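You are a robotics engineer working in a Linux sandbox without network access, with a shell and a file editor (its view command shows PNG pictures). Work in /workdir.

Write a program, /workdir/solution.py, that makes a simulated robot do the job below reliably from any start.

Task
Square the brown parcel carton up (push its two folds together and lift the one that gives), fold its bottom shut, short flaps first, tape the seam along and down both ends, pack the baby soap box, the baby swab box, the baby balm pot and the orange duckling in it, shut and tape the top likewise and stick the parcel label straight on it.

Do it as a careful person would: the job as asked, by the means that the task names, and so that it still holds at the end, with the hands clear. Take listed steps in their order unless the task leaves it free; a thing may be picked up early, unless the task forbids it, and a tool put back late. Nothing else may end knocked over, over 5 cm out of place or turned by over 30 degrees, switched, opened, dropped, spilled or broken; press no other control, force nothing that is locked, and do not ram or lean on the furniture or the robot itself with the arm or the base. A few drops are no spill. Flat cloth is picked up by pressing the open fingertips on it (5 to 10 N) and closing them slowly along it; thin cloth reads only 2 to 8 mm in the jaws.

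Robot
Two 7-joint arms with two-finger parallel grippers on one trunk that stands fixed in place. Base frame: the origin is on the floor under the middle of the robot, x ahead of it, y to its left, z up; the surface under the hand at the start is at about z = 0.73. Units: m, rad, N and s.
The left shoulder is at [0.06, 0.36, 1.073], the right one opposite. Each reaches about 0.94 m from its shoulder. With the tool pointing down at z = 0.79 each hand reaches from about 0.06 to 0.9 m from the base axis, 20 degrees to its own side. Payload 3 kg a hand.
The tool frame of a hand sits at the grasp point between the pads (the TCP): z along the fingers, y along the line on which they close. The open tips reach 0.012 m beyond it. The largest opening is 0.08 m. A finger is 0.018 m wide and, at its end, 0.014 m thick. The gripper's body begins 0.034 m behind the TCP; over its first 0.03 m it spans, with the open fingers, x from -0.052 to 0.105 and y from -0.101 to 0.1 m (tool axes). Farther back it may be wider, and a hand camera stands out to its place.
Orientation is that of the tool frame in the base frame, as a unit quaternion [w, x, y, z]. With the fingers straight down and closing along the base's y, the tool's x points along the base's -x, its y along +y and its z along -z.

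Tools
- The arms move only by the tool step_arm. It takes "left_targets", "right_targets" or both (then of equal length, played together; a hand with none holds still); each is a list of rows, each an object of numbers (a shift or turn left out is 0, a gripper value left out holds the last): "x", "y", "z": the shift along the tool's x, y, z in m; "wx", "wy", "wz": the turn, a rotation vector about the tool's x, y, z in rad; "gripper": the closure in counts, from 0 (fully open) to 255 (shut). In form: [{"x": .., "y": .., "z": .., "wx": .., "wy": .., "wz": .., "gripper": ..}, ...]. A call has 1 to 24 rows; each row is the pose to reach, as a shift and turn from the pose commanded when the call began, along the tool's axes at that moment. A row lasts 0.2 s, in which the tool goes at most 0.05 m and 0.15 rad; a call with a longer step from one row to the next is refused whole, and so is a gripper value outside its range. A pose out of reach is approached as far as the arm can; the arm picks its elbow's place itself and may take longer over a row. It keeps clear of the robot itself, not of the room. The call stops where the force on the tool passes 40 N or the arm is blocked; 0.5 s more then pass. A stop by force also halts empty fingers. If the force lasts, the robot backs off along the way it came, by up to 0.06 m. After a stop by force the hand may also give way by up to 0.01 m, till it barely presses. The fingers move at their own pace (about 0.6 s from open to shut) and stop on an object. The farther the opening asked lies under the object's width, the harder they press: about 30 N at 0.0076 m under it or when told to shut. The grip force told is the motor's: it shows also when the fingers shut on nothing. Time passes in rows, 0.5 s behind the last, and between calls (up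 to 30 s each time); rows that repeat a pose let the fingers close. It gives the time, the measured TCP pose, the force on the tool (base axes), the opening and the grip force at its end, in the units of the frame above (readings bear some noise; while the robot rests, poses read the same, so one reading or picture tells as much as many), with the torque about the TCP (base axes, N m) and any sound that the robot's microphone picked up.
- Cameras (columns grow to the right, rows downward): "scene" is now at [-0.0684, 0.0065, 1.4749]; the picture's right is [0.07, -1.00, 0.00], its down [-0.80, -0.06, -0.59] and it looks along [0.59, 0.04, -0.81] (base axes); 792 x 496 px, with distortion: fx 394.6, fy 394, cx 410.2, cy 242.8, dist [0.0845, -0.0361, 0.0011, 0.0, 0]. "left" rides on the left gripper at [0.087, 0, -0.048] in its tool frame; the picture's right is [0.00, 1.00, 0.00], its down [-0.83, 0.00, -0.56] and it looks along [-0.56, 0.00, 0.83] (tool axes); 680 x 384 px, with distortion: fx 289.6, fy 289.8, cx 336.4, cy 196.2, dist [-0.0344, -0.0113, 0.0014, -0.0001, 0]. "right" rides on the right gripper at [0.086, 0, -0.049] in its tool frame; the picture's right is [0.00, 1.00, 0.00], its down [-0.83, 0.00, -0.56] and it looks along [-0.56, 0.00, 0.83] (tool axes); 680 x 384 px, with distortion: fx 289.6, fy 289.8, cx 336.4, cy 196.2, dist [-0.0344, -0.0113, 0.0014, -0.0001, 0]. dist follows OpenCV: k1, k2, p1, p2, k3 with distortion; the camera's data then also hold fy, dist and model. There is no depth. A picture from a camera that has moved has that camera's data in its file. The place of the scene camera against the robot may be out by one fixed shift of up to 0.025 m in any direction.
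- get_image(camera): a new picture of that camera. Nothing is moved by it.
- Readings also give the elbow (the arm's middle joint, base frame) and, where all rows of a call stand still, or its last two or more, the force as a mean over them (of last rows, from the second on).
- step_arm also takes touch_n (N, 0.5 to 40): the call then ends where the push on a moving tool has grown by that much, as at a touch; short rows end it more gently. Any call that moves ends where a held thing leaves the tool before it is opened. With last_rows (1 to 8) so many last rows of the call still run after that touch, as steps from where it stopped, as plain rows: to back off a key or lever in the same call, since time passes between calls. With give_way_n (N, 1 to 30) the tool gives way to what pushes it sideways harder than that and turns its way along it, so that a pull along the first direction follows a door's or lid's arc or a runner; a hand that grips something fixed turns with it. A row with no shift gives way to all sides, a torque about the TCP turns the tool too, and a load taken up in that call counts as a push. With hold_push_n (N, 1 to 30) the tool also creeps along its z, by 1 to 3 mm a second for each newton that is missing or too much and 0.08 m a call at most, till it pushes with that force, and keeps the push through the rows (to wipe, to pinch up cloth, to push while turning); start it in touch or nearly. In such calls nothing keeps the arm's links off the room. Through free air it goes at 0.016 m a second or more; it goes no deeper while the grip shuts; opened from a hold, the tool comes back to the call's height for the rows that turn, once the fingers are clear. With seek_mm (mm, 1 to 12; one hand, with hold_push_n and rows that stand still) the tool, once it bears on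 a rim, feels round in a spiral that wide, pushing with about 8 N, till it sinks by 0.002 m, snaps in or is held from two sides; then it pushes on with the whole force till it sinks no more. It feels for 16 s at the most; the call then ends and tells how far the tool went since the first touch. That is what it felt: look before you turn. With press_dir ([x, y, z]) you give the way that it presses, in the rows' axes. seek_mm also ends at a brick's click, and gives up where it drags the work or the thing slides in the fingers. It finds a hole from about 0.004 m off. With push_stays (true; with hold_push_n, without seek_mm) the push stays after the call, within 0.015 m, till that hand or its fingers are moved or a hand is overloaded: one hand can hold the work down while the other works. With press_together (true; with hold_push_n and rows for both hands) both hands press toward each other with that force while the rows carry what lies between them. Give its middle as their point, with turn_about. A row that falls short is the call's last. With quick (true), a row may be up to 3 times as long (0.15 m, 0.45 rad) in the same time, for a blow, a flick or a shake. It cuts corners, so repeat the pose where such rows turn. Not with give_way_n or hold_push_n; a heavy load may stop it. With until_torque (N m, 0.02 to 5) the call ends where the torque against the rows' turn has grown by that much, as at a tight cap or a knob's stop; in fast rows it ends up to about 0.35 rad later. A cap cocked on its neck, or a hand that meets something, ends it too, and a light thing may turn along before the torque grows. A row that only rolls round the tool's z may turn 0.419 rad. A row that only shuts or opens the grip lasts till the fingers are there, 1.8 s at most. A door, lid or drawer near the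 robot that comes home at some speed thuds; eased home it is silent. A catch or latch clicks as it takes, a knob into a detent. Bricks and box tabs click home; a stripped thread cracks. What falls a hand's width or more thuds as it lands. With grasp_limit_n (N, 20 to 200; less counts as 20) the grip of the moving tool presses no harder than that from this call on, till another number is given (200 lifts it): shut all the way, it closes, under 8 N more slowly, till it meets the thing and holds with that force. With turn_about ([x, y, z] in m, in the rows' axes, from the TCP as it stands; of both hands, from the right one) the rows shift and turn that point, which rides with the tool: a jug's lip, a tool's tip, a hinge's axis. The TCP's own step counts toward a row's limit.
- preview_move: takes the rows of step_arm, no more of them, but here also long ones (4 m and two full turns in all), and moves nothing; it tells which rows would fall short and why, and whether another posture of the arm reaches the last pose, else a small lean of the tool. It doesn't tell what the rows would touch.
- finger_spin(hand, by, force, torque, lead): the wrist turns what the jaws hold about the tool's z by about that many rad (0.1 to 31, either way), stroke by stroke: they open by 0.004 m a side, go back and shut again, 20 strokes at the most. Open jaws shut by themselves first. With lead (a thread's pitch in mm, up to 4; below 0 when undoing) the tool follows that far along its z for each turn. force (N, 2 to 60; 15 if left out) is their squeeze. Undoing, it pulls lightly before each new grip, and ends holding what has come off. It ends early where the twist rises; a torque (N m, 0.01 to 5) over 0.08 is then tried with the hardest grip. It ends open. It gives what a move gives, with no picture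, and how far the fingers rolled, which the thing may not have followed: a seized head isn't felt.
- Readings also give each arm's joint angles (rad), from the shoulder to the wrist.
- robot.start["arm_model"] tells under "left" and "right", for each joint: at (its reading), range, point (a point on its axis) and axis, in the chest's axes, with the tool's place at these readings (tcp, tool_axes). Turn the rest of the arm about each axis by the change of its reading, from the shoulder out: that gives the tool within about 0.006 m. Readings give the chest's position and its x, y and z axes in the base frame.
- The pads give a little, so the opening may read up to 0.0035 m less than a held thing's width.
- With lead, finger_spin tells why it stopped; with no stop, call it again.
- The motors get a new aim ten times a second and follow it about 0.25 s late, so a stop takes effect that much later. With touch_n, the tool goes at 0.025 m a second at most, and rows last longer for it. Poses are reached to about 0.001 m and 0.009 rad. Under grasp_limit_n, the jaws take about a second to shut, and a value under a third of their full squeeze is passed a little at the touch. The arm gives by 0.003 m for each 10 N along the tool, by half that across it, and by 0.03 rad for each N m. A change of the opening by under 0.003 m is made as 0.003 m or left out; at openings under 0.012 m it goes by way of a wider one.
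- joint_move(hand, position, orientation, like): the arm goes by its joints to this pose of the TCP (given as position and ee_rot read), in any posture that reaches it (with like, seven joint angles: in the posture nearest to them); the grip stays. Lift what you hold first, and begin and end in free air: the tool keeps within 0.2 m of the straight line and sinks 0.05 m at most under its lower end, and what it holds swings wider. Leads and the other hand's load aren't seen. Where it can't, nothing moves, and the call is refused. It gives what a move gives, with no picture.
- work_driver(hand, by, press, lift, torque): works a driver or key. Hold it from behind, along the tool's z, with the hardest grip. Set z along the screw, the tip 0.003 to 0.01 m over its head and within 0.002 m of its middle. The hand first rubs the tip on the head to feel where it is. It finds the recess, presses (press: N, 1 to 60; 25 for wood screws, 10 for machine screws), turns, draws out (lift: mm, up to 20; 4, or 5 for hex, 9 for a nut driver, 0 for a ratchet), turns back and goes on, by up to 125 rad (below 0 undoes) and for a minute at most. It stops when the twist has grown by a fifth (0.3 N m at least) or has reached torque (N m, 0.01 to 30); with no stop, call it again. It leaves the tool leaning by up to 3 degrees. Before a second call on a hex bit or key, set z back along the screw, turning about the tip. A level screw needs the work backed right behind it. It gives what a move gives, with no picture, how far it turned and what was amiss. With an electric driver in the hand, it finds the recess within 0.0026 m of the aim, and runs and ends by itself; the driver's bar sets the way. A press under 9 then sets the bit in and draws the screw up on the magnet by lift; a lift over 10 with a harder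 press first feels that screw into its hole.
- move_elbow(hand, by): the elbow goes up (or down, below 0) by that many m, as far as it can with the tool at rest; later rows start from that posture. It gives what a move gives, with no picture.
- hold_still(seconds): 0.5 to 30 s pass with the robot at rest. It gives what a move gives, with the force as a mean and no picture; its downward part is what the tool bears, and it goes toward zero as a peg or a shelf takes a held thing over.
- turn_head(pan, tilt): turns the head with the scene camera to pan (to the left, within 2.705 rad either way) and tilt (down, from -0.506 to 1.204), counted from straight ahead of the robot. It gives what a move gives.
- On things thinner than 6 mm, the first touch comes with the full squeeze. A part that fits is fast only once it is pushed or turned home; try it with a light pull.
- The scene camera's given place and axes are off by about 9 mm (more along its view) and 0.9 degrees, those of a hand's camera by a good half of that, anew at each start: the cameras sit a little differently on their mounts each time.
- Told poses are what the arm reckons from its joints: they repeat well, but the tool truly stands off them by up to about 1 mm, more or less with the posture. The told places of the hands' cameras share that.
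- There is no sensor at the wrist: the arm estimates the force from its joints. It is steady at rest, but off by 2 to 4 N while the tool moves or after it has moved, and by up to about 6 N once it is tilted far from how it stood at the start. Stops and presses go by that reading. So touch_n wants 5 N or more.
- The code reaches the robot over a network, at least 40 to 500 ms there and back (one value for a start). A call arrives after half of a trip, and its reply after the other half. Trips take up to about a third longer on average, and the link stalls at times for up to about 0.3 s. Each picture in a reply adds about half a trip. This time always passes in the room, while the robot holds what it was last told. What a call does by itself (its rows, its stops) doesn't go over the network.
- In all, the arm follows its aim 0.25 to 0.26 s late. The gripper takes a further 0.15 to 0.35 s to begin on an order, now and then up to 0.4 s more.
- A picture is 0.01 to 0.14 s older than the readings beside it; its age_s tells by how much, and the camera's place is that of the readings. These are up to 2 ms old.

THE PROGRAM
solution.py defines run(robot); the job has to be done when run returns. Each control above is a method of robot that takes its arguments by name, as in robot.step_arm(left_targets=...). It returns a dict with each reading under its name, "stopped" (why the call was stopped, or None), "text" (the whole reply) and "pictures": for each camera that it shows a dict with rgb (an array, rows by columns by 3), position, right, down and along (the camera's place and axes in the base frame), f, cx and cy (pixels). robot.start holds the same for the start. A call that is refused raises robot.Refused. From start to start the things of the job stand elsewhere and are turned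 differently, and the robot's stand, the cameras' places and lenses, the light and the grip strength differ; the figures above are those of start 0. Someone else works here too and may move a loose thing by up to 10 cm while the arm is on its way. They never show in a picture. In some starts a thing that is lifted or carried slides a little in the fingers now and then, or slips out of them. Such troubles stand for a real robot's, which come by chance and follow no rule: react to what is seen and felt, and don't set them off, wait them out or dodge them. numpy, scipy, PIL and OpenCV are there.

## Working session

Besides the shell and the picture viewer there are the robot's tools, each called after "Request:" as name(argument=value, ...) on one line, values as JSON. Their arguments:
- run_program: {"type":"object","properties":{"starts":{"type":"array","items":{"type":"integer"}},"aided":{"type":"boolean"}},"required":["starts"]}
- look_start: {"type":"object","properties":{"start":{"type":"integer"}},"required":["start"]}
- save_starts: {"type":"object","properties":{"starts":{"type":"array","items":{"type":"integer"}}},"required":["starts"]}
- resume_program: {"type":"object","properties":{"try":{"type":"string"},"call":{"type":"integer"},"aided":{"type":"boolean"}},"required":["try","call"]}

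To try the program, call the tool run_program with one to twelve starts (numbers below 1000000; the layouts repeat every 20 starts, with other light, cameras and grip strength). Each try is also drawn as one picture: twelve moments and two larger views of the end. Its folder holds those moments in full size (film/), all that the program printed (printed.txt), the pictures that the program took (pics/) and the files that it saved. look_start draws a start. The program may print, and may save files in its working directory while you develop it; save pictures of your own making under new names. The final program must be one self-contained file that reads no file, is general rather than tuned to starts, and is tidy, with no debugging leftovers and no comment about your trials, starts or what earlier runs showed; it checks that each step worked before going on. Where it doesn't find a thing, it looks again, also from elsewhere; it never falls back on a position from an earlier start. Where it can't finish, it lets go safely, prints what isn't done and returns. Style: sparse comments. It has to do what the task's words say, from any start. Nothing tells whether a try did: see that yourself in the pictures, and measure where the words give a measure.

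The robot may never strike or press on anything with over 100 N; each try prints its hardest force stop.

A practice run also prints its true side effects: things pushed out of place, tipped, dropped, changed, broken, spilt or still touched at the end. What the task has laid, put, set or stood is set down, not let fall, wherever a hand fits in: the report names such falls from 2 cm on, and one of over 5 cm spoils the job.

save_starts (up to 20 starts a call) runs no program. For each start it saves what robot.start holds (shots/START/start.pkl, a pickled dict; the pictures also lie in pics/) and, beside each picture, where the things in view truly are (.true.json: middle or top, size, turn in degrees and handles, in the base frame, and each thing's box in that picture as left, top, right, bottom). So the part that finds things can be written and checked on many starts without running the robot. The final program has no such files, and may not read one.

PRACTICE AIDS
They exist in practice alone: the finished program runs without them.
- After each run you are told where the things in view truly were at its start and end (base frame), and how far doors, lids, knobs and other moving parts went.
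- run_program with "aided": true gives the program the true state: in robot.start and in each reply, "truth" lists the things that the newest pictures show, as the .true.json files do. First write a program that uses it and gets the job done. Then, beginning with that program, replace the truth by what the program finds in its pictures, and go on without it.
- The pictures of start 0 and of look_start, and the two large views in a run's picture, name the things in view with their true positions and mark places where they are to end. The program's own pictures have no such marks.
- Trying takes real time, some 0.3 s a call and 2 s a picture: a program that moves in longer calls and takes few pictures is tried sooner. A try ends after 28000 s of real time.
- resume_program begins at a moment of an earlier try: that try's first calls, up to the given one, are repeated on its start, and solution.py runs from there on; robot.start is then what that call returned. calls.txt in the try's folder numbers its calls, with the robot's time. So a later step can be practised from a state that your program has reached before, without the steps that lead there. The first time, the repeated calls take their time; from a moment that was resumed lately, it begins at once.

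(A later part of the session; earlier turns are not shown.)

View /tmp/m0.png

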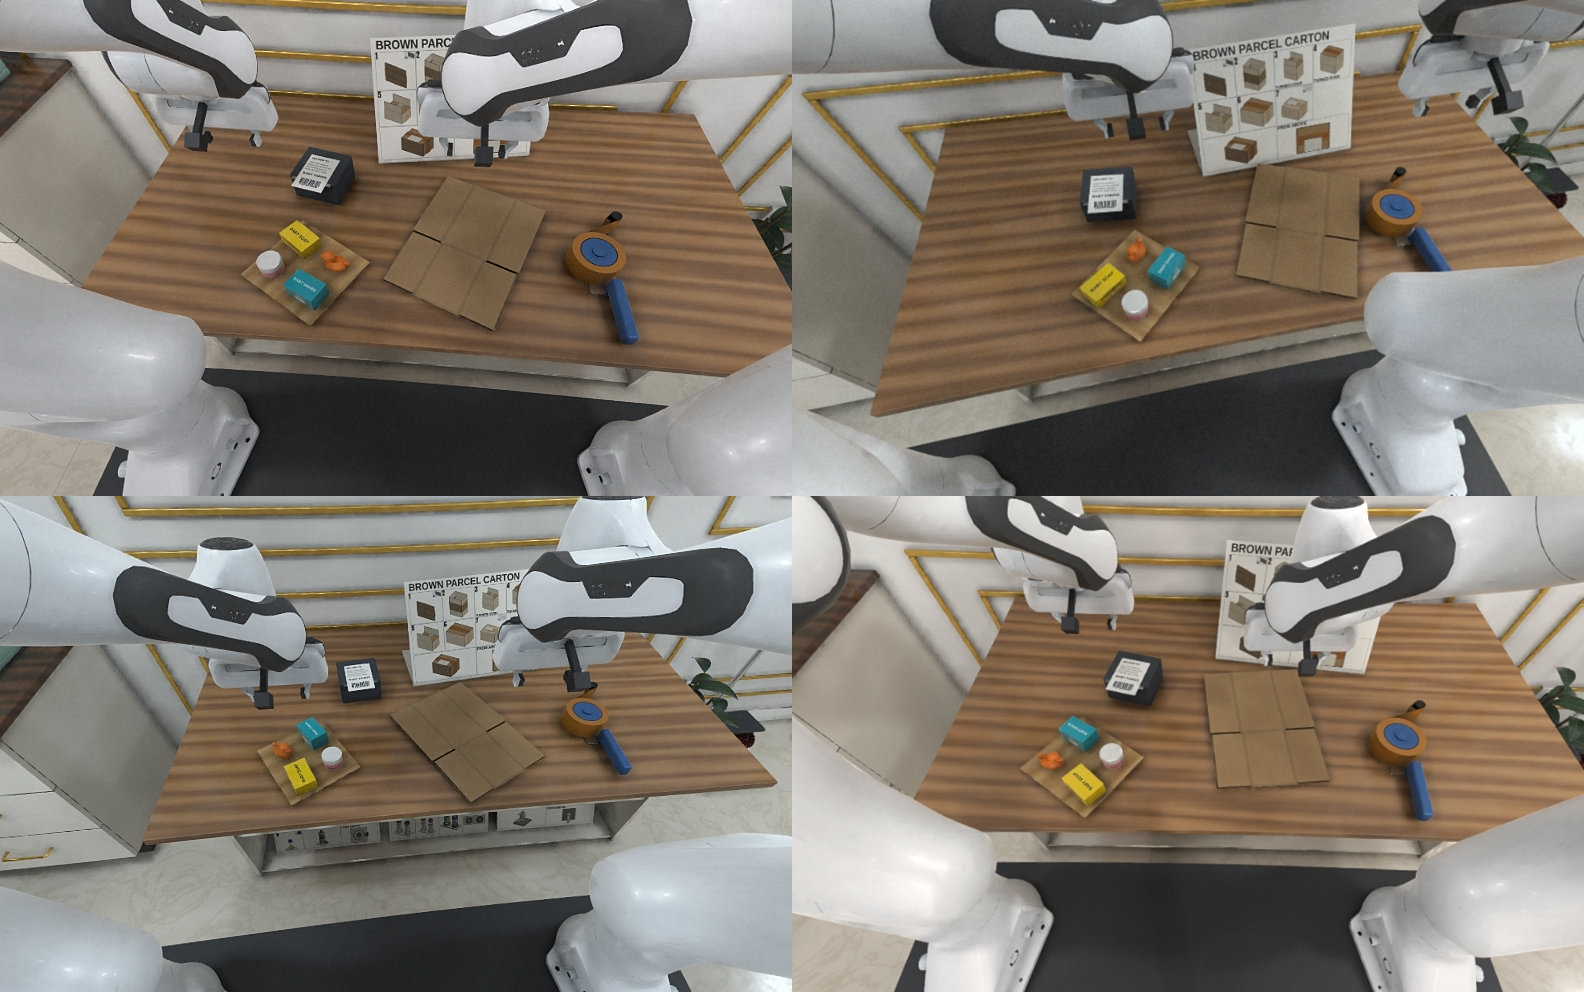

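View /tmp/m4.png

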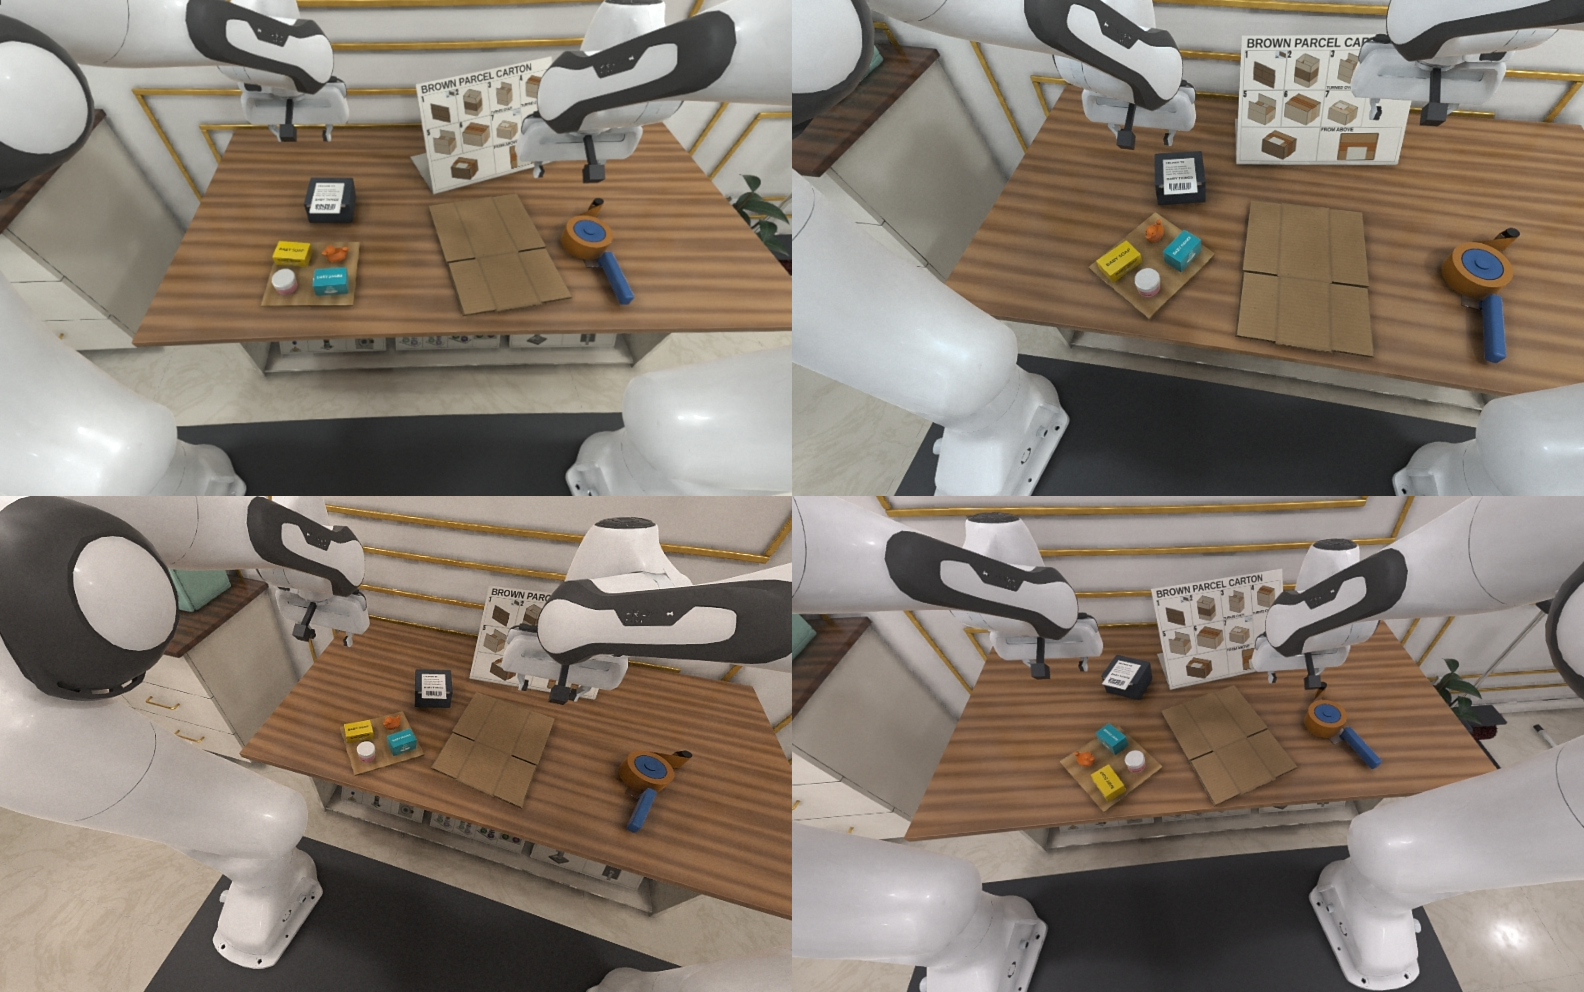

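View /tmp/m8.png

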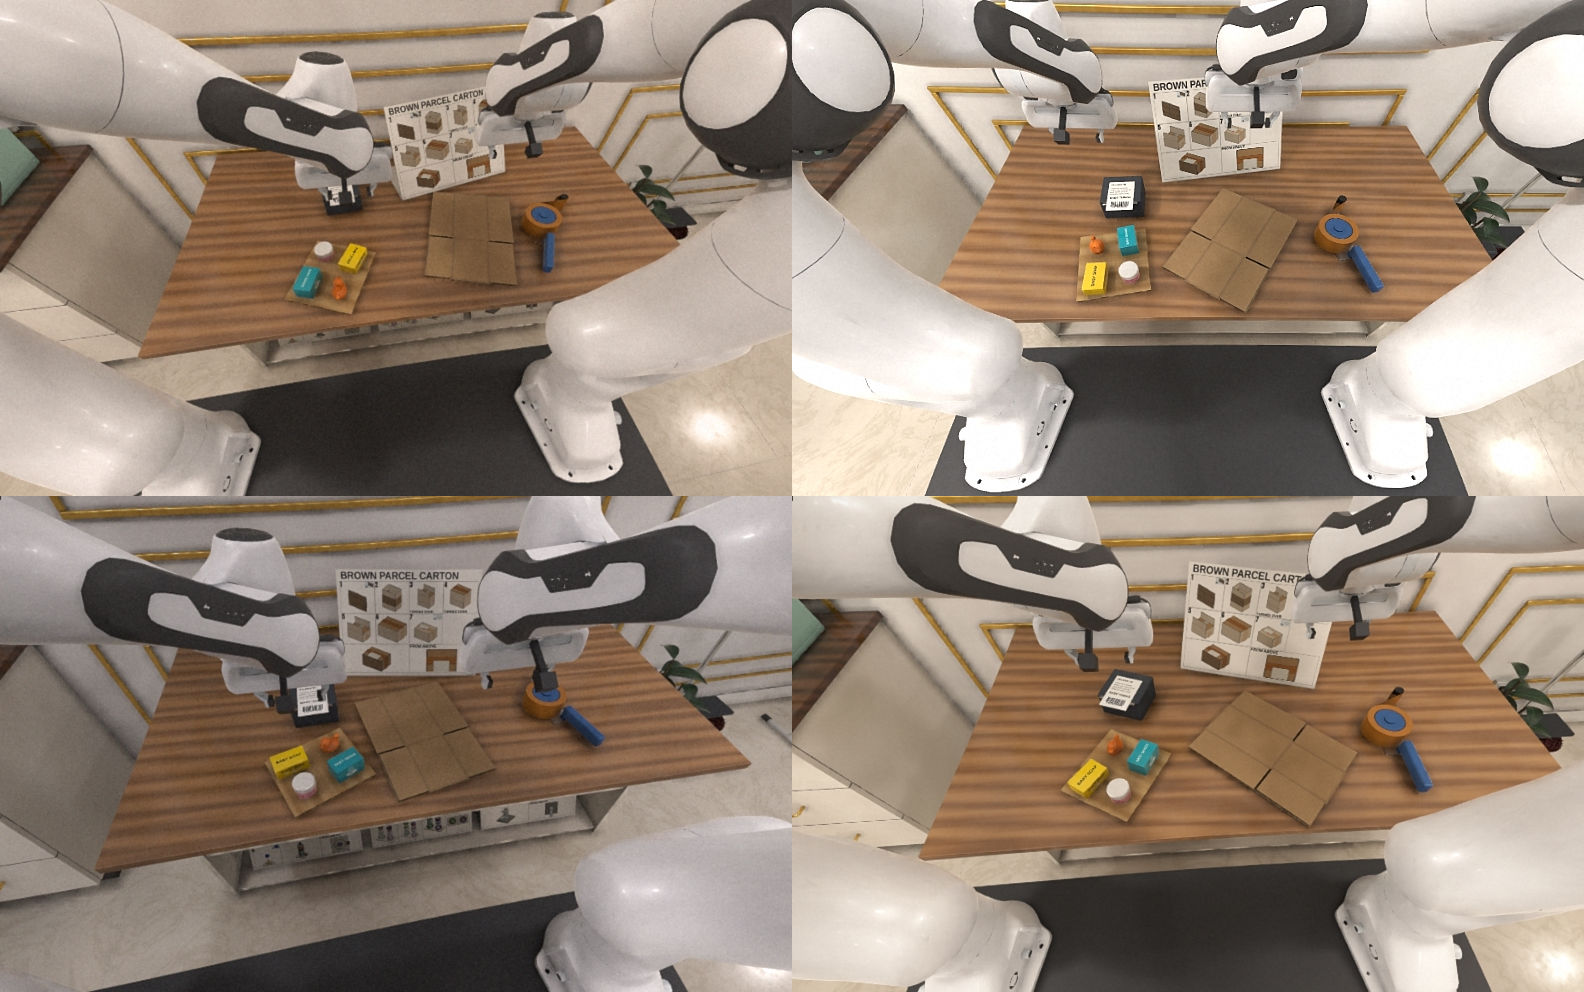

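View /tmp/m12.png

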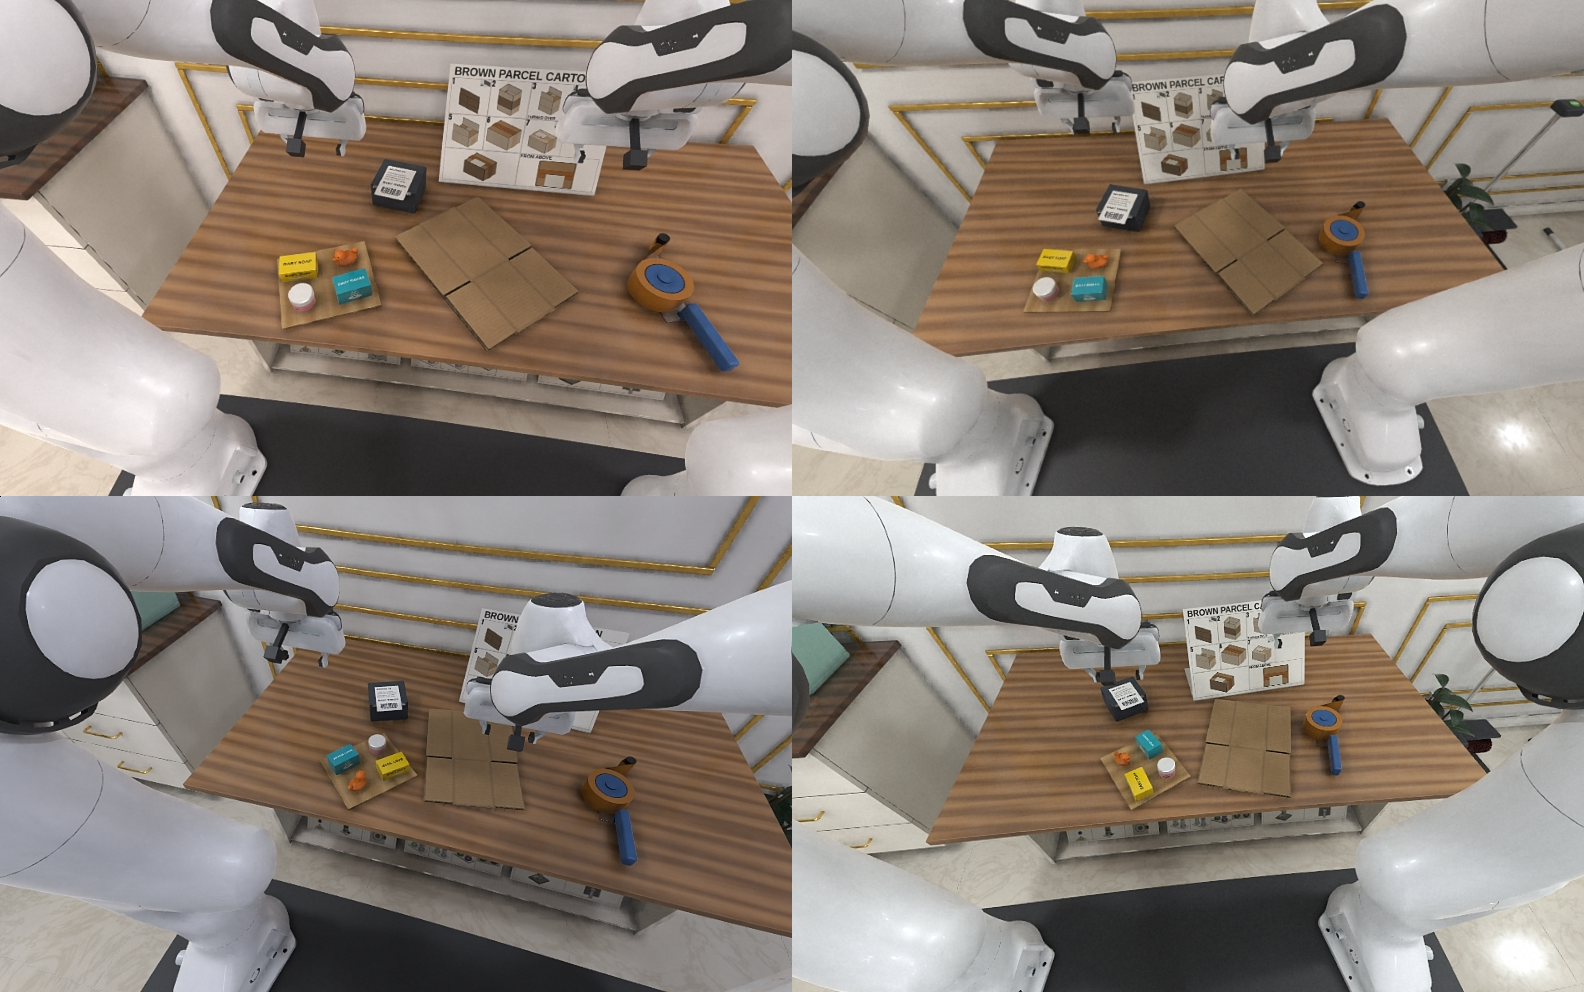

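View /tmp/m16.png

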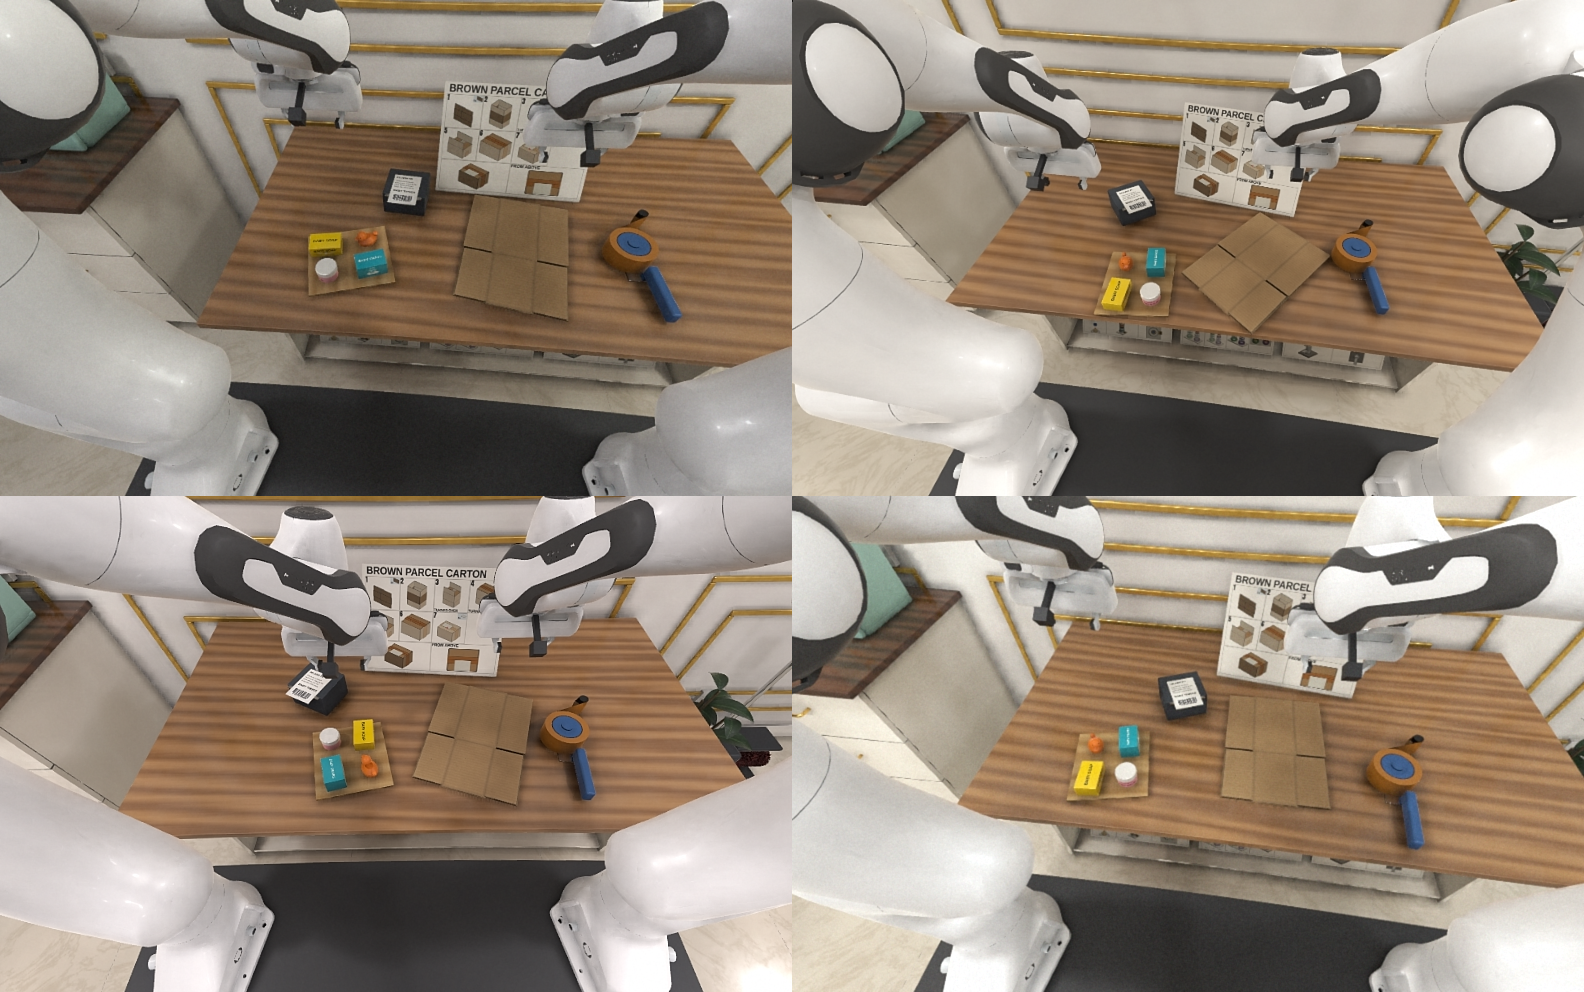

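```bash
cd /workdir; python3 -c "
import json,pickle
for i in range(20):
    T={}
    for c in ['scene','left','right']:
        for t in json.load(open(f'shots/{i}/pics/000_{c}.true.json'))['things']:
            T[t['name']]=t
    s=pickle.load(open(f'shots/{i}/start.pkl','rb'))
    print(i, s['left_position'], s['right_position'], s['head pan, tilt'], s['chest position'])
    for n,t in T.items():
        if 'moves' in t: continue
        print('   ',n,t.get('centre',t.get('top')),t['size'],t['yaw'],t.get('foot_top_z'))
" | head -230
```

```text
0 [0.5264, 0.3909, 0.9829] [0.4799, -0.0728, 1.0306] [0.068, 0.937] [-0.0001, -0.0, 1.0729]
    brown parcel carton [0.424, -0.065, 0.732] [0.21, 0.111, 0.004] -23.0 [0.73, 0.733]
    baby soap box [0.461, 0.292, 0.754] [0.08, 0.052, 0.032] -127.0 [0.738, 0.77]
    brown parcel carton inside [0.405, -0.111, 0.808] [0.198, 0.138] -23.0 None
    baby swab box [0.33, 0.246, 0.759] [0.074, 0.048, 0.042] -117.0 [0.738, 0.78]
    baby balm pot [0.385, 0.338, 0.758] [0.051, 0.051, 0.04] 149.0 [0.738, 0.778]
    orange duckling [0.405, 0.201, 0.761] [0.051, 0.04, 0.047] 79.0 [0.738, 0.785]
    parcel label [0.627, 0.282, 0.805] [0.076, 0.114, 0.0] -103.0 [0.804, 0.806]
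    label feeder [0.652, 0.277, 0.767] [0.12, 0.118, 0.075] -103.0 [0.73, 0.805]
    gift board [0.395, 0.267, 0.734] [0.19, 0.21, 0.008] 149.0 [0.73, 0.738]
1 [0.5185, -0.0129, 1.0564] [0.4437, -0.5347, 1.0694] [-0.199, 0.934] [-0.0003, 0.0002, 1.073]
    brown parcel carton [0.42, -0.332, 0.732] [0.21, 0.111, 0.004] -24.0 [0.73, 0.733]
    baby soap box [0.4, 0.111, 0.754] [0.08, 0.052, 0.032] -51.0 [0.738, 0.77]
    brown parcel carton inside [0.4, -0.378, 0.808] [0.198, 0.138] -24.0 None
    baby swab box [0.413, -0.027, 0.759] [0.074, 0.048, 0.042] -41.0 [0.738, 0.78]
    baby balm pot [0.337, 0.049, 0.758] [0.051, 0.051, 0.04] -135.0 [0.738, 0.778]
    orange duckling [0.475, 0.035, 0.761] [0.051, 0.04, 0.047] 155.0 [0.738, 0.785]
    parcel label [0.617, 0.084, 0.805] [0.076, 0.114, 0.0] -96.0 [0.804, 0.806]
    blue tape gun [0.422, -0.579, 0.759] [0.307, 0.125, 0.058] -1.0 [0.73, 0.788]
    label feeder [0.642, 0.081, 0.767] [0.12, 0.118, 0.075] -96.0 [0.73, 0.805]
    gift board [0.408, 0.042, 0.734] [0.19, 0.21, 0.008] -135.0 [0.73, 0.738]
2 [0.5254, 0.1881, 1.0046] [0.4404, -0.308, 1.0748] [-0.113, 0.838] [-0.0, -0.0001, 1.073]
    brown parcel carton [0.546, -0.271, 0.732] [0.21, 0.111, 0.004] 28.0 [0.73, 0.733]
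    baby soap box [0.502, 0.198, 0.754] [0.08, 0.052, 0.032] 25.0 [0.738, 0.77]
    brown parcel carton inside [0.57, -0.315, 0.808] [0.198, 0.138] 28.0 None
    baby swab box [0.639, 0.177, 0.759] [0.074, 0.048, 0.042] 35.0 [0.738, 0.78]
    baby balm pot [0.547, 0.122, 0.758] [0.051, 0.051, 0.04] -59.0 [0.738, 0.778]
    orange duckling [0.594, 0.253, 0.761] [0.051, 0.04, 0.047] -129.0 [0.738, 0.785]
    parcel label [0.81, 0.045, 0.805] [0.076, 0.114, 0.0] -84.0 [0.804, 0.806]
    gift board [0.571, 0.189, 0.734] [0.19, 0.21, 0.008] -59.0 [0.73, 0.738]
    label feeder [0.836, 0.048, 0.767] [0.12, 0.118, 0.075] -84.0 [0.73, 0.805]
3 [0.5888, 0.2474, 0.9841] [0.4952, -0.1718, 0.9796] [0.035, 0.951] [-0.0002, -0.0001, 1.0729]
    brown parcel carton [0.449, -0.151, 0.732] [0.21, 0.111, 0.004] 6.0 [0.73, 0.733]
    baby soap box [0.328, 0.264, 0.754] [0.08, 0.052, 0.032] 49.0 [0.738, 0.77]
    brown parcel carton inside [0.454, -0.201, 0.808] [0.198, 0.138] 6.0 None
    baby swab box [0.462, 0.3, 0.759] [0.074, 0.048, 0.042] 59.0 [0.738, 0.78]
    baby balm pot [0.4, 0.213, 0.758] [0.051, 0.051, 0.04] -35.0 [0.738, 0.778]
    orange duckling [0.39, 0.351, 0.761] [0.051, 0.04, 0.047] -105.0 [0.738, 0.785]
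    parcel label [0.613, 0.196, 0.805] [0.076, 0.114, 0.0] -104.0 [0.804, 0.806]
    label feeder [0.639, 0.19, 0.767] [0.12, 0.118, 0.075] -104.0 [0.73, 0.805]
4 [0.6572, 0.2045, 1.0235] [0.521, -0.3144, 1.0242] [-0.026, 0.867] [0.0001, -0.0001, 1.0731]
    brown parcel carton [0.494, -0.246, 0.732] [0.21, 0.111, 0.004] 9.0 [0.73, 0.733]
    baby soap box [0.547, 0.275, 0.754] [0.08, 0.052, 0.032] -97.0 [0.738, 0.77]
    brown parcel carton inside [0.502, -0.295, 0.808] [0.198, 0.138] 9.0 None
    baby swab box [0.457, 0.17, 0.759] [0.074, 0.048, 0.042] -87.0 [0.738, 0.78]
    baby balm pot [0.459, 0.277, 0.758] [0.051, 0.051, 0.04] 179.0 [0.738, 0.778]
    orange duckling [0.545, 0.168, 0.761] [0.051, 0.04, 0.047] 109.0 [0.738, 0.785]
    parcel label [0.697, 0.198, 0.805] [0.076, 0.114, 0.0] -92.0 [0.804, 0.806]
    label feeder [0.723, 0.197, 0.767] [0.12, 0.118, 0.075] -92.0 [0.73, 0.805]
    blue tape gun [0.539, -0.478, 0.759] [0.307, 0.125, 0.058] 0.0 [0.73, 0.788]
    gift board [0.503, 0.221, 0.734] [0.19, 0.21, 0.008] 179.0 [0.73, 0.738]
5 [0.5398, 0.2222, 0.9749] [0.5562, -0.2327, 1.0584] [0.161, 0.955] [-0.0, 0.0, 1.073]
    brown parcel carton [0.363, -0.131, 0.732] [0.21, 0.111, 0.004] 0.0 [0.73, 0.733]
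    baby soap box [0.385, 0.268, 0.754] [0.08, 0.052, 0.032] -38.0 [0.738, 0.77]
    brown parcel carton inside [0.363, -0.18, 0.808] [0.198, 0.138] 0.0 None
    baby swab box [0.43, 0.137, 0.759] [0.074, 0.048, 0.042] -28.0 [0.738, 0.78]
    baby balm pot [0.339, 0.194, 0.758] [0.051, 0.051, 0.04] -122.0 [0.738, 0.778]
    orange duckling [0.476, 0.212, 0.761] [0.051, 0.04, 0.047] 168.0 [0.738, 0.785]
    parcel label [0.613, 0.176, 0.805] [0.076, 0.114, 0.0] -76.0 [0.804, 0.806]
    label feeder [0.638, 0.182, 0.767] [0.12, 0.118, 0.075] -76.0 [0.73, 0.805]
    gift board [0.409, 0.203, 0.734] [0.19, 0.21, 0.008] -122.0 [0.73, 0.738]
6 [0.5137, 0.4148, 1.0651] [0.4782, -0.0816, 1.0726] [0.321, 0.881] [-0.0002, 0.0001, 1.073]
    brown parcel carton [0.532, -0.016, 0.732] [0.21, 0.111, 0.004] -10.0 [0.73, 0.733]
    baby soap box [0.502, 0.373, 0.754] [0.08, 0.052, 0.032] -58.0 [0.738, 0.77]
    brown parcel carton inside [0.523, -0.065, 0.808] [0.198, 0.138] -10.0 None
    baby swab box [0.499, 0.235, 0.759] [0.074, 0.048, 0.042] -48.0 [0.738, 0.78]
    baby balm pot [0.433, 0.319, 0.758] [0.051, 0.051, 0.04] -142.0 [0.738, 0.778]
    orange duckling [0.568, 0.289, 0.761] [0.051, 0.04, 0.047] 148.0 [0.738, 0.785]
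    parcel label [0.717, 0.199, 0.805] [0.076, 0.114, 0.0] -74.0 [0.804, 0.806]
    gift board [0.503, 0.303, 0.734] [0.19, 0.21, 0.008] -142.0 [0.73, 0.738]
7 [0.5272, 0.2313, 1.0097] [0.4894, -0.2933, 0.9767] [-0.103, 0.913] [-0.0001, -0.0001, 1.0729]
    brown parcel carton [0.432, -0.179, 0.732] [0.21, 0.111, 0.004] 21.0 [0.73, 0.733]
    baby soap box [0.371, 0.173, 0.754] [0.08, 0.052, 0.032] 33.0 [0.738, 0.77]
    brown parcel carton inside [0.45, -0.225, 0.808] [0.198, 0.138] 21.0 None
    baby swab box [0.509, 0.172, 0.759] [0.074, 0.048, 0.042] 43.0 [0.738, 0.78]
    baby balm pot [0.426, 0.105, 0.758] [0.051, 0.051, 0.04] -51.0 [0.738, 0.778]
    orange duckling [0.454, 0.24, 0.761] [0.051, 0.04, 0.047] -121.0 [0.738, 0.785]
    parcel label [0.726, 0.147, 0.805] [0.076, 0.114, 0.0] -113.0 [0.804, 0.806]
    blue tape gun [0.497, -0.474, 0.759] [0.307, 0.125, 0.058] 18.0 [0.73, 0.788]
    gift board [0.441, 0.174, 0.734] [0.19, 0.21, 0.008] -51.0 [0.73, 0.738]
8 [0.4832, 0.0455, 1.0037] [0.5572, -0.3663, 1.0208] [-0.141, 0.892] [-0.0001, -0.0001, 1.073]
    brown parcel carton [0.467, -0.281, 0.732] [0.21, 0.111, 0.004] -15.0 [0.73, 0.733]
    baby soap box [0.479, 0.072, 0.754] [0.08, 0.052, 0.032] 152.0 [0.738, 0.77]
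    brown parcel carton inside [0.454, -0.329, 0.808] [0.198, 0.138] -15.0 None
    baby swab box [0.413, 0.193, 0.759] [0.074, 0.048, 0.042] 162.0 [0.738, 0.78]
    baby balm pot [0.512, 0.153, 0.758] [0.051, 0.051, 0.04] 68.0 [0.738, 0.778]
    orange duckling [0.38, 0.112, 0.761] [0.051, 0.04, 0.047] -2.0 [0.738, 0.785]
    parcel label [0.717, 0.096, 0.805] [0.076, 0.114, 0.0] -85.0 [0.804, 0.806]
    gift board [0.444, 0.132, 0.734] [0.19, 0.21, 0.008] 68.0 [0.73, 0.738]
    blue tape gun [0.504, -0.521, 0.759] [0.307, 0.125, 0.058] -26.0 [0.73, 0.788]
9 [0.6134, 0.2961, 0.9896] [0.5841, -0.1184, 1.0542] [-0.009, 0.956] [0.0, 0.0001, 1.073]
    brown parcel carton [0.401, -0.064, 0.732] [0.21, 0.111, 0.004] -32.0 [0.73, 0.733]
    baby soap box [0.336, 0.271, 0.754] [0.08, 0.052, 0.032] 4.0 [0.738, 0.77]
    brown parcel carton inside [0.375, -0.106, 0.808] [0.198, 0.138] -32.0 None
    baby swab box [0.457, 0.202, 0.759] [0.074, 0.048, 0.042] 14.0 [0.738, 0.78]
    baby balm pot [0.351, 0.184, 0.758] [0.051, 0.051, 0.04] -80.0 [0.738, 0.778]
    orange duckling [0.442, 0.288, 0.761] [0.051, 0.04, 0.047] -150.0 [0.738, 0.785]
    parcel label [0.589, 0.231, 0.805] [0.076, 0.114, 0.0] -87.0 [0.804, 0.806]
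    label feeder [0.615, 0.233, 0.767] [0.12, 0.118, 0.075] -87.0 [0.73, 0.805]
    gift board [0.398, 0.237, 0.734] [0.19, 0.21, 0.008] -80.0 [0.73, 0.738]
    parcel leaflet [0.85, -0.068, 0.863] [0.42, 0.193, 0.265] -81.0 [0.73, 0.995]
10 [0.515, 0.0866, 1.0065] [0.4374, -0.304, 1.0584] [-0.173, 0.853] [0.0, 0.0001, 1.0729]
    brown parcel carton [0.549, -0.197, 0.732] [0.21, 0.111, 0.004] 11.0 [0.73, 0.733]
    baby soap box [0.57, 0.155, 0.754] [0.08, 0.052, 0.032] -72.0 [0.738, 0.77]
    brown parcel carton inside [0.559, -0.245, 0.808] [0.198, 0.138] 11.0 None
    baby swab box [0.534, 0.021, 0.759] [0.074, 0.048, 0.042] -62.0 [0.738, 0.78]
    baby balm pot [0.49, 0.119, 0.758] [0.051, 0.051, 0.04] -156.0 [0.738, 0.778]
    orange duckling [0.614, 0.057, 0.761] [0.051, 0.04, 0.047] 134.0 [0.738, 0.785]
    parcel label [0.734, 0.09, 0.805] [0.076, 0.114, 0.0] -88.0 [0.804, 0.806]
    gift board [0.554, 0.087, 0.734] [0.19, 0.21, 0.008] -156.0 [0.73, 0.738]
    label feeder [0.76, 0.091, 0.767] [0.12, 0.118, 0.075] -88.0 [0.73, 0.805]
11 [0.4927, 0.1524, 1.0357] [0.5557, -0.3235, 1.0261] [-0.049, 0.918] [0.0, 0.0001, 1.0729]
    baby soap box [0.389, 0.242, 0.754] [0.08, 0.052, 0.032] -36.0 [0.738, 0.77]
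    brown parcel carton inside [0.442, -0.311, 0.808] [0.198, 0.138] 48.0 None
    baby swab box [0.439, 0.113, 0.759] [0.074, 0.048, 0.042] -26.0 [0.738, 0.78]
    baby balm pot [0.346, 0.166, 0.758] [0.051, 0.051, 0.04] -120.0 [0.738, 0.778]
    orange duckling [0.482, 0.189, 0.761] [0.051, 0.04, 0.047] 170.0 [0.738, 0.785]
    parcel label [0.624, 0.173, 0.805] [0.076, 0.114, 0.0] -110.0 [0.804, 0.806]
    gift board [0.416, 0.177, 0.734] [0.19, 0.21, 0.008] -120.0 [0.73, 0.738]
    label feeder [0.649, 0.164, 0.767] [0.12, 0.118, 0.075] -110.0 [0.73, 0.805]
    blue tape gun [0.461, -0.536, 0.759] [0.307, 0.125, 0.058] -3.0 [0.73, 0.788]
    parcel leaflet [0.825, -0.217, 0.863] [0.42, 0.193, 0.265] -107.0 [0.73, 0.995]
12 [0.5765, 0.2835, 0.9971] [0.5668, -0.2617, 1.0313] [0.131, 0.88] [0.0001, -0.0, 1.073]
    brown parcel carton [0.473, -0.128, 0.732] [0.21, 0.111, 0.004] 40.0 [0.73, 0.733]
    baby soap box [0.451, 0.334, 0.754] [0.08, 0.052, 0.032] -73.0 [0.738, 0.77]
    brown parcel carton inside [0.505, -0.166, 0.808] [0.198, 0.138] 40.0 None
    baby swab box [0.411, 0.202, 0.759] [0.074, 0.048, 0.042] -63.0 [0.738, 0.78]
    baby balm pot [0.37, 0.301, 0.758] [0.051, 0.051, 0.04] -157.0 [0.738, 0.778]
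    orange duckling [0.492, 0.236, 0.761] [0.051, 0.04, 0.047] 133.0 [0.738, 0.785]
    parcel label [0.708, 0.15, 0.805] [0.076, 0.114, 0.0] -100.0 [0.804, 0.806]
    gift board [0.432, 0.267, 0.734] [0.19, 0.21, 0.008] -157.0 [0.73, 0.738]
    label feeder [0.734, 0.146, 0.767] [0.12, 0.118, 0.075] -100.0 [0.73, 0.805]
    blue tape gun [0.47, -0.471, 0.759] [0.307, 0.125, 0.058] 16.0 [0.73, 0.788]
13 [0.6314, 0.1659, 1.033] [0.4895, -0.1918, 1.0471] [-0.098, 0.944] [0.0001, -0.0, 1.073]
    baby soap box [0.452, 0.323, 0.754] [0.08, 0.052, 0.032] -102.0 [0.738, 0.77]
    brown parcel carton inside [0.431, -0.28, 0.808] [0.198, 0.138] 31.0 None
    baby swab box [0.354, 0.225, 0.759] [0.074, 0.048, 0.042] -92.0 [0.738, 0.78]
    baby balm pot [0.364, 0.331, 0.758] [0.051, 0.051, 0.04] 174.0 [0.738, 0.778]
    orange duckling [0.441, 0.216, 0.761] [0.051, 0.04, 0.047] 104.0 [0.738, 0.785]
    parcel label [0.588, 0.157, 0.805] [0.076, 0.114, 0.0] -108.0 [0.804, 0.806]
    label feeder [0.613, 0.149, 0.767] [0.12, 0.118, 0.075] -108.0 [0.73, 0.805]
14 [0.5312, 0.4131, 1.0598] [0.4814, -0.0616, 0.9963] [0.248, 0.836] [-0.0, -0.0, 1.0728]
    brown parcel carton [0.563, -0.013, 0.732] [0.21, 0.111, 0.004] 9.0 [0.73, 0.733]
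    baby soap box [0.516, 0.206, 0.754] [0.08, 0.052, 0.032] 130.0 [0.738, 0.77]
    brown parcel carton inside [0.571, -0.062, 0.808] [0.198, 0.138] 9.0 None
    baby swab box [0.5, 0.343, 0.759] [0.074, 0.048, 0.042] 140.0 [0.738, 0.78]
    baby balm pot [0.577, 0.269, 0.758] [0.051, 0.051, 0.04] 46.0 [0.738, 0.778]
    orange duckling [0.439, 0.28, 0.761] [0.051, 0.04, 0.047] -24.0 [0.738, 0.785]
    parcel label [0.734, 0.282, 0.805] [0.076, 0.114, 0.0] -68.0 [0.804, 0.806]
    gift board [0.506, 0.275, 0.734] [0.19, 0.21, 0.008] 46.0 [0.73, 0.738]
15 [0.5396, 0.1223, 1.0457] [0.5968, -0.3096, 1.0689] [-0.099, 0.846] [0.0001, -0.0001, 1.0731]
    brown parcel carton [0.494, -0.199, 0.732] [0.21, 0.111, 0.004] -15.0 [0.73, 0.733]
    baby soap box [0.432, 0.116, 0.754] [0.08, 0.052, 0.032] 23.0 [0.738, 0.77]
    brown parcel carton inside [0.481, -0.247, 0.808] [0.198, 0.138] -15.0 None
    baby swab box [0.568, 0.09, 0.759] [0.074, 0.048, 0.042] 33.0 [0.738, 0.78]
    baby balm pot [0.474, 0.039, 0.758] [0.051, 0.051, 0.04] -61.0 [0.738, 0.778]
    orange duckling [0.525, 0.167, 0.761] [0.051, 0.04, 0.047] -131.0 [0.738, 0.785]
    parcel label [0.747, 0.16, 0.805] [0.076, 0.114, 0.0] -65.0 [0.804, 0.806]
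    gift board [0.501, 0.105, 0.734] [0.19, 0.21, 0.008] -61.0 [0.73, 0.738]
    blue tape gun [0.565, -0.462, 0.759] [0.307, 0.125, 0.058] -15.0 [0.73, 0.788]
    label feeder [0.771, 0.171, 0.767] [0.12, 0.118, 0.075] -65.0 [0.73, 0.805]
16 [0.6115, 0.2686, 1.052] [0.5843, -0.2605, 1.0074] [0.093, 0.885] [0.0001, -0.0, 1.0731]
    brown parcel carton [0.476, -0.196, 0.732] [0.21, 0.111, 0.004] -10.0 [0.73, 0.733]
    baby soap box [0.514, 0.284, 0.754] [0.08, 0.052, 0.032] -81.0 [0.738, 0.77]
    brown parcel carton inside [0.467, -0.244, 0.808] [0.198, 0.138] -10.0 None
    baby swab box [0.457, 0.157, 0.759] [0.074, 0.048, 0.042] -71.0 [0.738, 0.78]
    baby balm pot [0.43, 0.261, 0.758] [0.051, 0.051, 0.04] -165.0 [0.738, 0.778]
    orange duckling [0.542, 0.18, 0.761] [0.051, 0.04, 0.047] 125.0 [0.738, 0.785]
    parcel label [0.686, 0.091, 0.805] [0.076, 0.114, 0.0] -96.0 [0.804, 0.806]
    parcel leaflet [0.852, -0.209, 0.863] [0.42, 0.193, 0.265] -93.0 [0.73, 0.995]
17 [0.5508, 0.428, 0.9826] [0.662, -0.1248, 0.979] [0.143, 0.85] [0.0001, -0.0001, 1.0729]
    brown parcel carton [0.496, -0.028, 0.732] [0.21, 0.111, 0.004] -39.0 [0.73, 0.733]
    baby soap box [0.393, 0.289, 0.754] [0.08, 0.052, 0.032] -1.0 [0.738, 0.77]
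    brown parcel carton inside [0.465, -0.067, 0.808] [0.198, 0.138] -39.0 None
    baby swab box [0.506, 0.209, 0.759] [0.074, 0.048, 0.042] 9.0 [0.738, 0.78]
    baby balm pot [0.4, 0.201, 0.758] [0.051, 0.051, 0.04] -85.0 [0.738, 0.778]
    orange duckling [0.499, 0.297, 0.761] [0.051, 0.04, 0.047] -155.0 [0.738, 0.785]
    parcel label [0.715, 0.323, 0.805] [0.076, 0.114, 0.0] -54.0 [0.804, 0.806]
    label feeder [0.736, 0.338, 0.767] [0.12, 0.118, 0.075] -54.0 [0.73, 0.805]
    parcel leaflet [0.903, -0.002, 0.863] [0.42, 0.193, 0.265] -99.0 [0.73, 0.995]
    gift board [0.451, 0.25, 0.734] [0.19, 0.21, 0.008] -85.0 [0.73, 0.738]
    blue tape gun [0.578, -0.358, 0.759] [0.307, 0.125, 0.058] 3.0 [0.73, 0.788]
18 [0.4961, 0.1451, 0.999] [0.5458, -0.2418, 1.0016] [0.002, 0.923] [-0.0, 0.0, 1.0729]
    brown parcel carton [0.43, -0.16, 0.732] [0.21, 0.111, 0.004] -18.0 [0.73, 0.733]
    baby soap box [0.495, 0.124, 0.754] [0.08, 0.052, 0.032] -175.0 [0.738, 0.77]
    brown parcel carton inside [0.415, -0.207, 0.808] [0.198, 0.138] -18.0 None
    baby swab box [0.373, 0.189, 0.759] [0.074, 0.048, 0.042] -165.0 [0.738, 0.78]
    baby balm pot [0.478, 0.21, 0.758] [0.051, 0.051, 0.04] 101.0 [0.738, 0.778]
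    orange duckling [0.39, 0.103, 0.761] [0.051, 0.04, 0.047] 31.0 [0.738, 0.785]
    parcel label [0.631, 0.279, 0.805] [0.076, 0.114, 0.0] -118.0 [0.804, 0.806]
    gift board [0.433, 0.155, 0.734] [0.19, 0.21, 0.008] 101.0 [0.73, 0.738]
    blue tape gun [0.455, -0.414, 0.759] [0.307, 0.125, 0.058] -7.0 [0.73, 0.788]
    label feeder [0.654, 0.266, 0.767] [0.12, 0.118, 0.075] -118.0 [0.73, 0.805]
19 [0.5657, 0.3587, 1.0731] [0.5039, -0.1692, 1.0597] [0.122, 0.869] [-0.0001, 0.0002, 1.0729]
    brown parcel carton [0.496, -0.112, 0.732] [0.21, 0.111, 0.004] 0.0 [0.73, 0.733]
    baby soap box [0.394, 0.339, 0.754] [0.08, 0.052, 0.032] 5.0 [0.738, 0.77]
    brown parcel carton inside [0.496, -0.162, 0.808] [0.198, 0.138] 0.0 None
    baby swab box [0.516, 0.272, 0.759] [0.074, 0.048, 0.042] 15.0 [0.738, 0.78]
    baby balm pot [0.411, 0.252, 0.758] [0.051, 0.051, 0.04] -79.0 [0.738, 0.778]
    orange duckling [0.5, 0.359, 0.761] [0.051, 0.04, 0.047] -149.0 [0.738, 0.785]
    parcel label [0.673, 0.147, 0.805] [0.076, 0.114, 0.0] -67.0 [0.804, 0.806]
    gift board [0.457, 0.307, 0.734] [0.19, 0.21, 0.008] -79.0 [0.73, 0.738]
    blue tape gun [0.467, -0.401, 0.759] [0.307, 0.125, 0.058] -7.0 [0.73, 0.788]
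```

Request:
look_start(start=5)

```text
time_s: 0.0
left_position: [0.5398, 0.2222, 0.9749]
left_ee_rot: [0.0, 0.001, 1.0, 0.0]
left_wrist_force: [0.0, 0.0, 0.2]
left_wrist_torque: [0.0, 0.02, 0.01]
left_opening: 0.0801
left_grip_force: 0.1
left_joint angles: [0.195, -0.012, 0.086, 2.354, 0.002, 0.799, 0.278]
left_elbow: [0.1351, 0.3381, 1.39]
right_position: [0.5562, -0.2327, 1.0584]
right_ee_rot: [0.0, -0.001, 1.0, 0.0]
right_wrist_force: [0.1, 0.1, 0.0]
right_wrist_torque: [0.0, 0.01, 0.0]
right_opening: 0.0801
right_grip_force: 0.1
right_joint angles: [0.155, -0.091, 0.094, 2.21, 0.01, 1.023, 0.243]
right_elbow: [0.1109, -0.3439, 1.395]
chest position: [-0.0, 0.0, 1.073]
chest axes: [[1.0, 0.0004, 0.0], [-0.0004, 1.0, 0.0], [0.0, 0.0, 1.0]]
head pan, tilt: [0.161, 0.955]
pictures: runs/002_start5/pics/000_scene.png, runs/002_start5/pics/000_right.png, runs/002_start5/pics/000_left.png
```

```bash
mkdir -p /workdir/dev && cd /workdir/dev && cat > base0.py <<'EOF'
import time
import numpy as np
import cv2
from scipy.spatial.transform import Rotation as Rot, Slerp

def V(*a): return np.array(a, float)
def unit(v):
    v = np.asarray(v, float); return v / np.linalg.norm(v)
def q2R(q): return Rot.from_quat([q[1], q[2], q[3], q[0]]).as_matrix()
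def R2q(R):
    x, y, z, w = Rot.from_matrix(R).as_quat(); return [float(w), float(x), float(y), float(z)]
def rot(axis, a): return Rot.from_rotvec(unit(axis) * a).as_matrix()
def frame(z, y):
    z = unit(z); y = unit(np.asarray(y, float) - z * np.dot(y, z)); return np.column_stack([np.cross(y, z), y, z])
def down(yaw): return rot([0, 0, 1], yaw) @ np.diag([-1., 1, -1])

class Bot:
    def __init__(s, robot):
        s.r = robot; s.last = robot.start
        s.cmd = {h: s.pose(h) for h in ('left', 'right')}
    def pose(s, h): return np.array(s.last[h + '_position']), q2R(s.last[h + '_ee_rot'])
    def jm(s, h, p, R, like=None):
        kw = dict(like=list(like)) if like is not None else {}
        s.last = s.r.joint_move(hand=h, position=[float(x) for x in p], orientation=R2q(R), **kw)
        s.cmd[h] = (np.array(p, float), R)
        return s.last
    def move(s, h, p, R=None, grip=None, v=0.04, **kw):
        p0, R0 = s.cmd[h]
        R = R0 if R is None else R
        d = R0.T @ (np.asarray(p) - p0); w = Rot.from_matrix(R0.T @ R).as_rotvec()
        n = int(max(1, np.ceil(np.linalg.norm(d) / v), np.ceil(np.linalg.norm(w) / 0.14)))
        if n > 24:
            s.move(h, (p0 + p) / 2, R0 @ Rot.from_rotvec(w / 2).as_matrix(), grip, v, **kw)
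            return s.move(h, p, R, grip, v, **kw)
        rows = []
        for i in range(1, n + 1):
            r = dict(zip(('x', 'y', 'z', 'wx', 'wy', 'wz'), map(float, np.r_[d, w] * i / n)))
            if grip is not None: r['gripper'] = grip
            rows.append(r)
        s.last = s.r.step_arm(**{h + '_targets': rows}, **kw)
        s.cmd[h] = s.pose(h) if s.last['stopped'] else (np.array(p, float), R)
        return s.last
EOF
cat > e1.py <<'EOF'
def campose(eye, target, up=(0,0,1)):
    a = unit(np.asarray(target)-eye)
    d = unit(np.asarray(up,float) - a*np.dot(up,a))
    r = np.cross(d, a)
    C = np.column_stack([r,d,a])
    Ct = np.column_stack([[0,1,0],unit([-0.83,0,-0.56]),unit([-0.56,0,0.83])])
    R = C@Ct.T
    return np.asarray(eye)-R@V(0.087,0,-0.048), R
def run(robot):
    b = Bot(robot)
    print([x for x in dir(robot) if not x.startswith('_')])
    t=time.time()
    def look(h, eye, tgt, up=(0,0,1)):
        p,R = campose(V(*eye),V(*tgt),up)
        try:
            b.jm(h,p,R)
        except robot.Refused as e:
            print('refused',e); return
        r=robot.get_image(camera=h)
        print(h, p.round(3), b.last[h+'_position'], b.last[h+'_joint angles'], r.keys(), r['time_s'] if 'time_s' in r else None)
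        return r
    r=b.move('left',b.cmd['left'][0]+V(0,0.1,0.02))
    print(r['text'], r['pictures'].keys())
    r=look('right',(0.58,-0.18,0.95),(0.82,-0.18,0.87))
    print(r['text'])
    for t in r.get('truth',[]): print(t)
    look('right',(0.66,-0.12,0.95),(0.82,-0.12,0.91))
    look('right',(0.66,-0.26,0.95),(0.82,-0.26,0.91))
    r=look('right',(0.40,-0.47,0.98),(0.45,-0.47,0.73),(1,0,0))
    for t in r.get('truth',[]): print(t)
    look('right',(0.45,-0.62,0.90),(0.47,-0.47,0.75))
    look('right',(0.45,-0.30,0.90),(0.47,-0.47,0.75))
    look('right',(0.30,-0.55,0.90),(0.45,-0.47,0.75))
    look('left',(0.46,0.15,0.90),(0.61,0.18,0.79))
    look('left',(0.60,0.35,0.90),(0.62,0.18,0.79))
    look('left',(0.36,0.2,0.98),(0.40,0.2,0.74),(1,0,0))
    robot.get_image(camera='scene')
EOF
cat base0.py e1.py > ../solution.py
```

```text
(no output)
```

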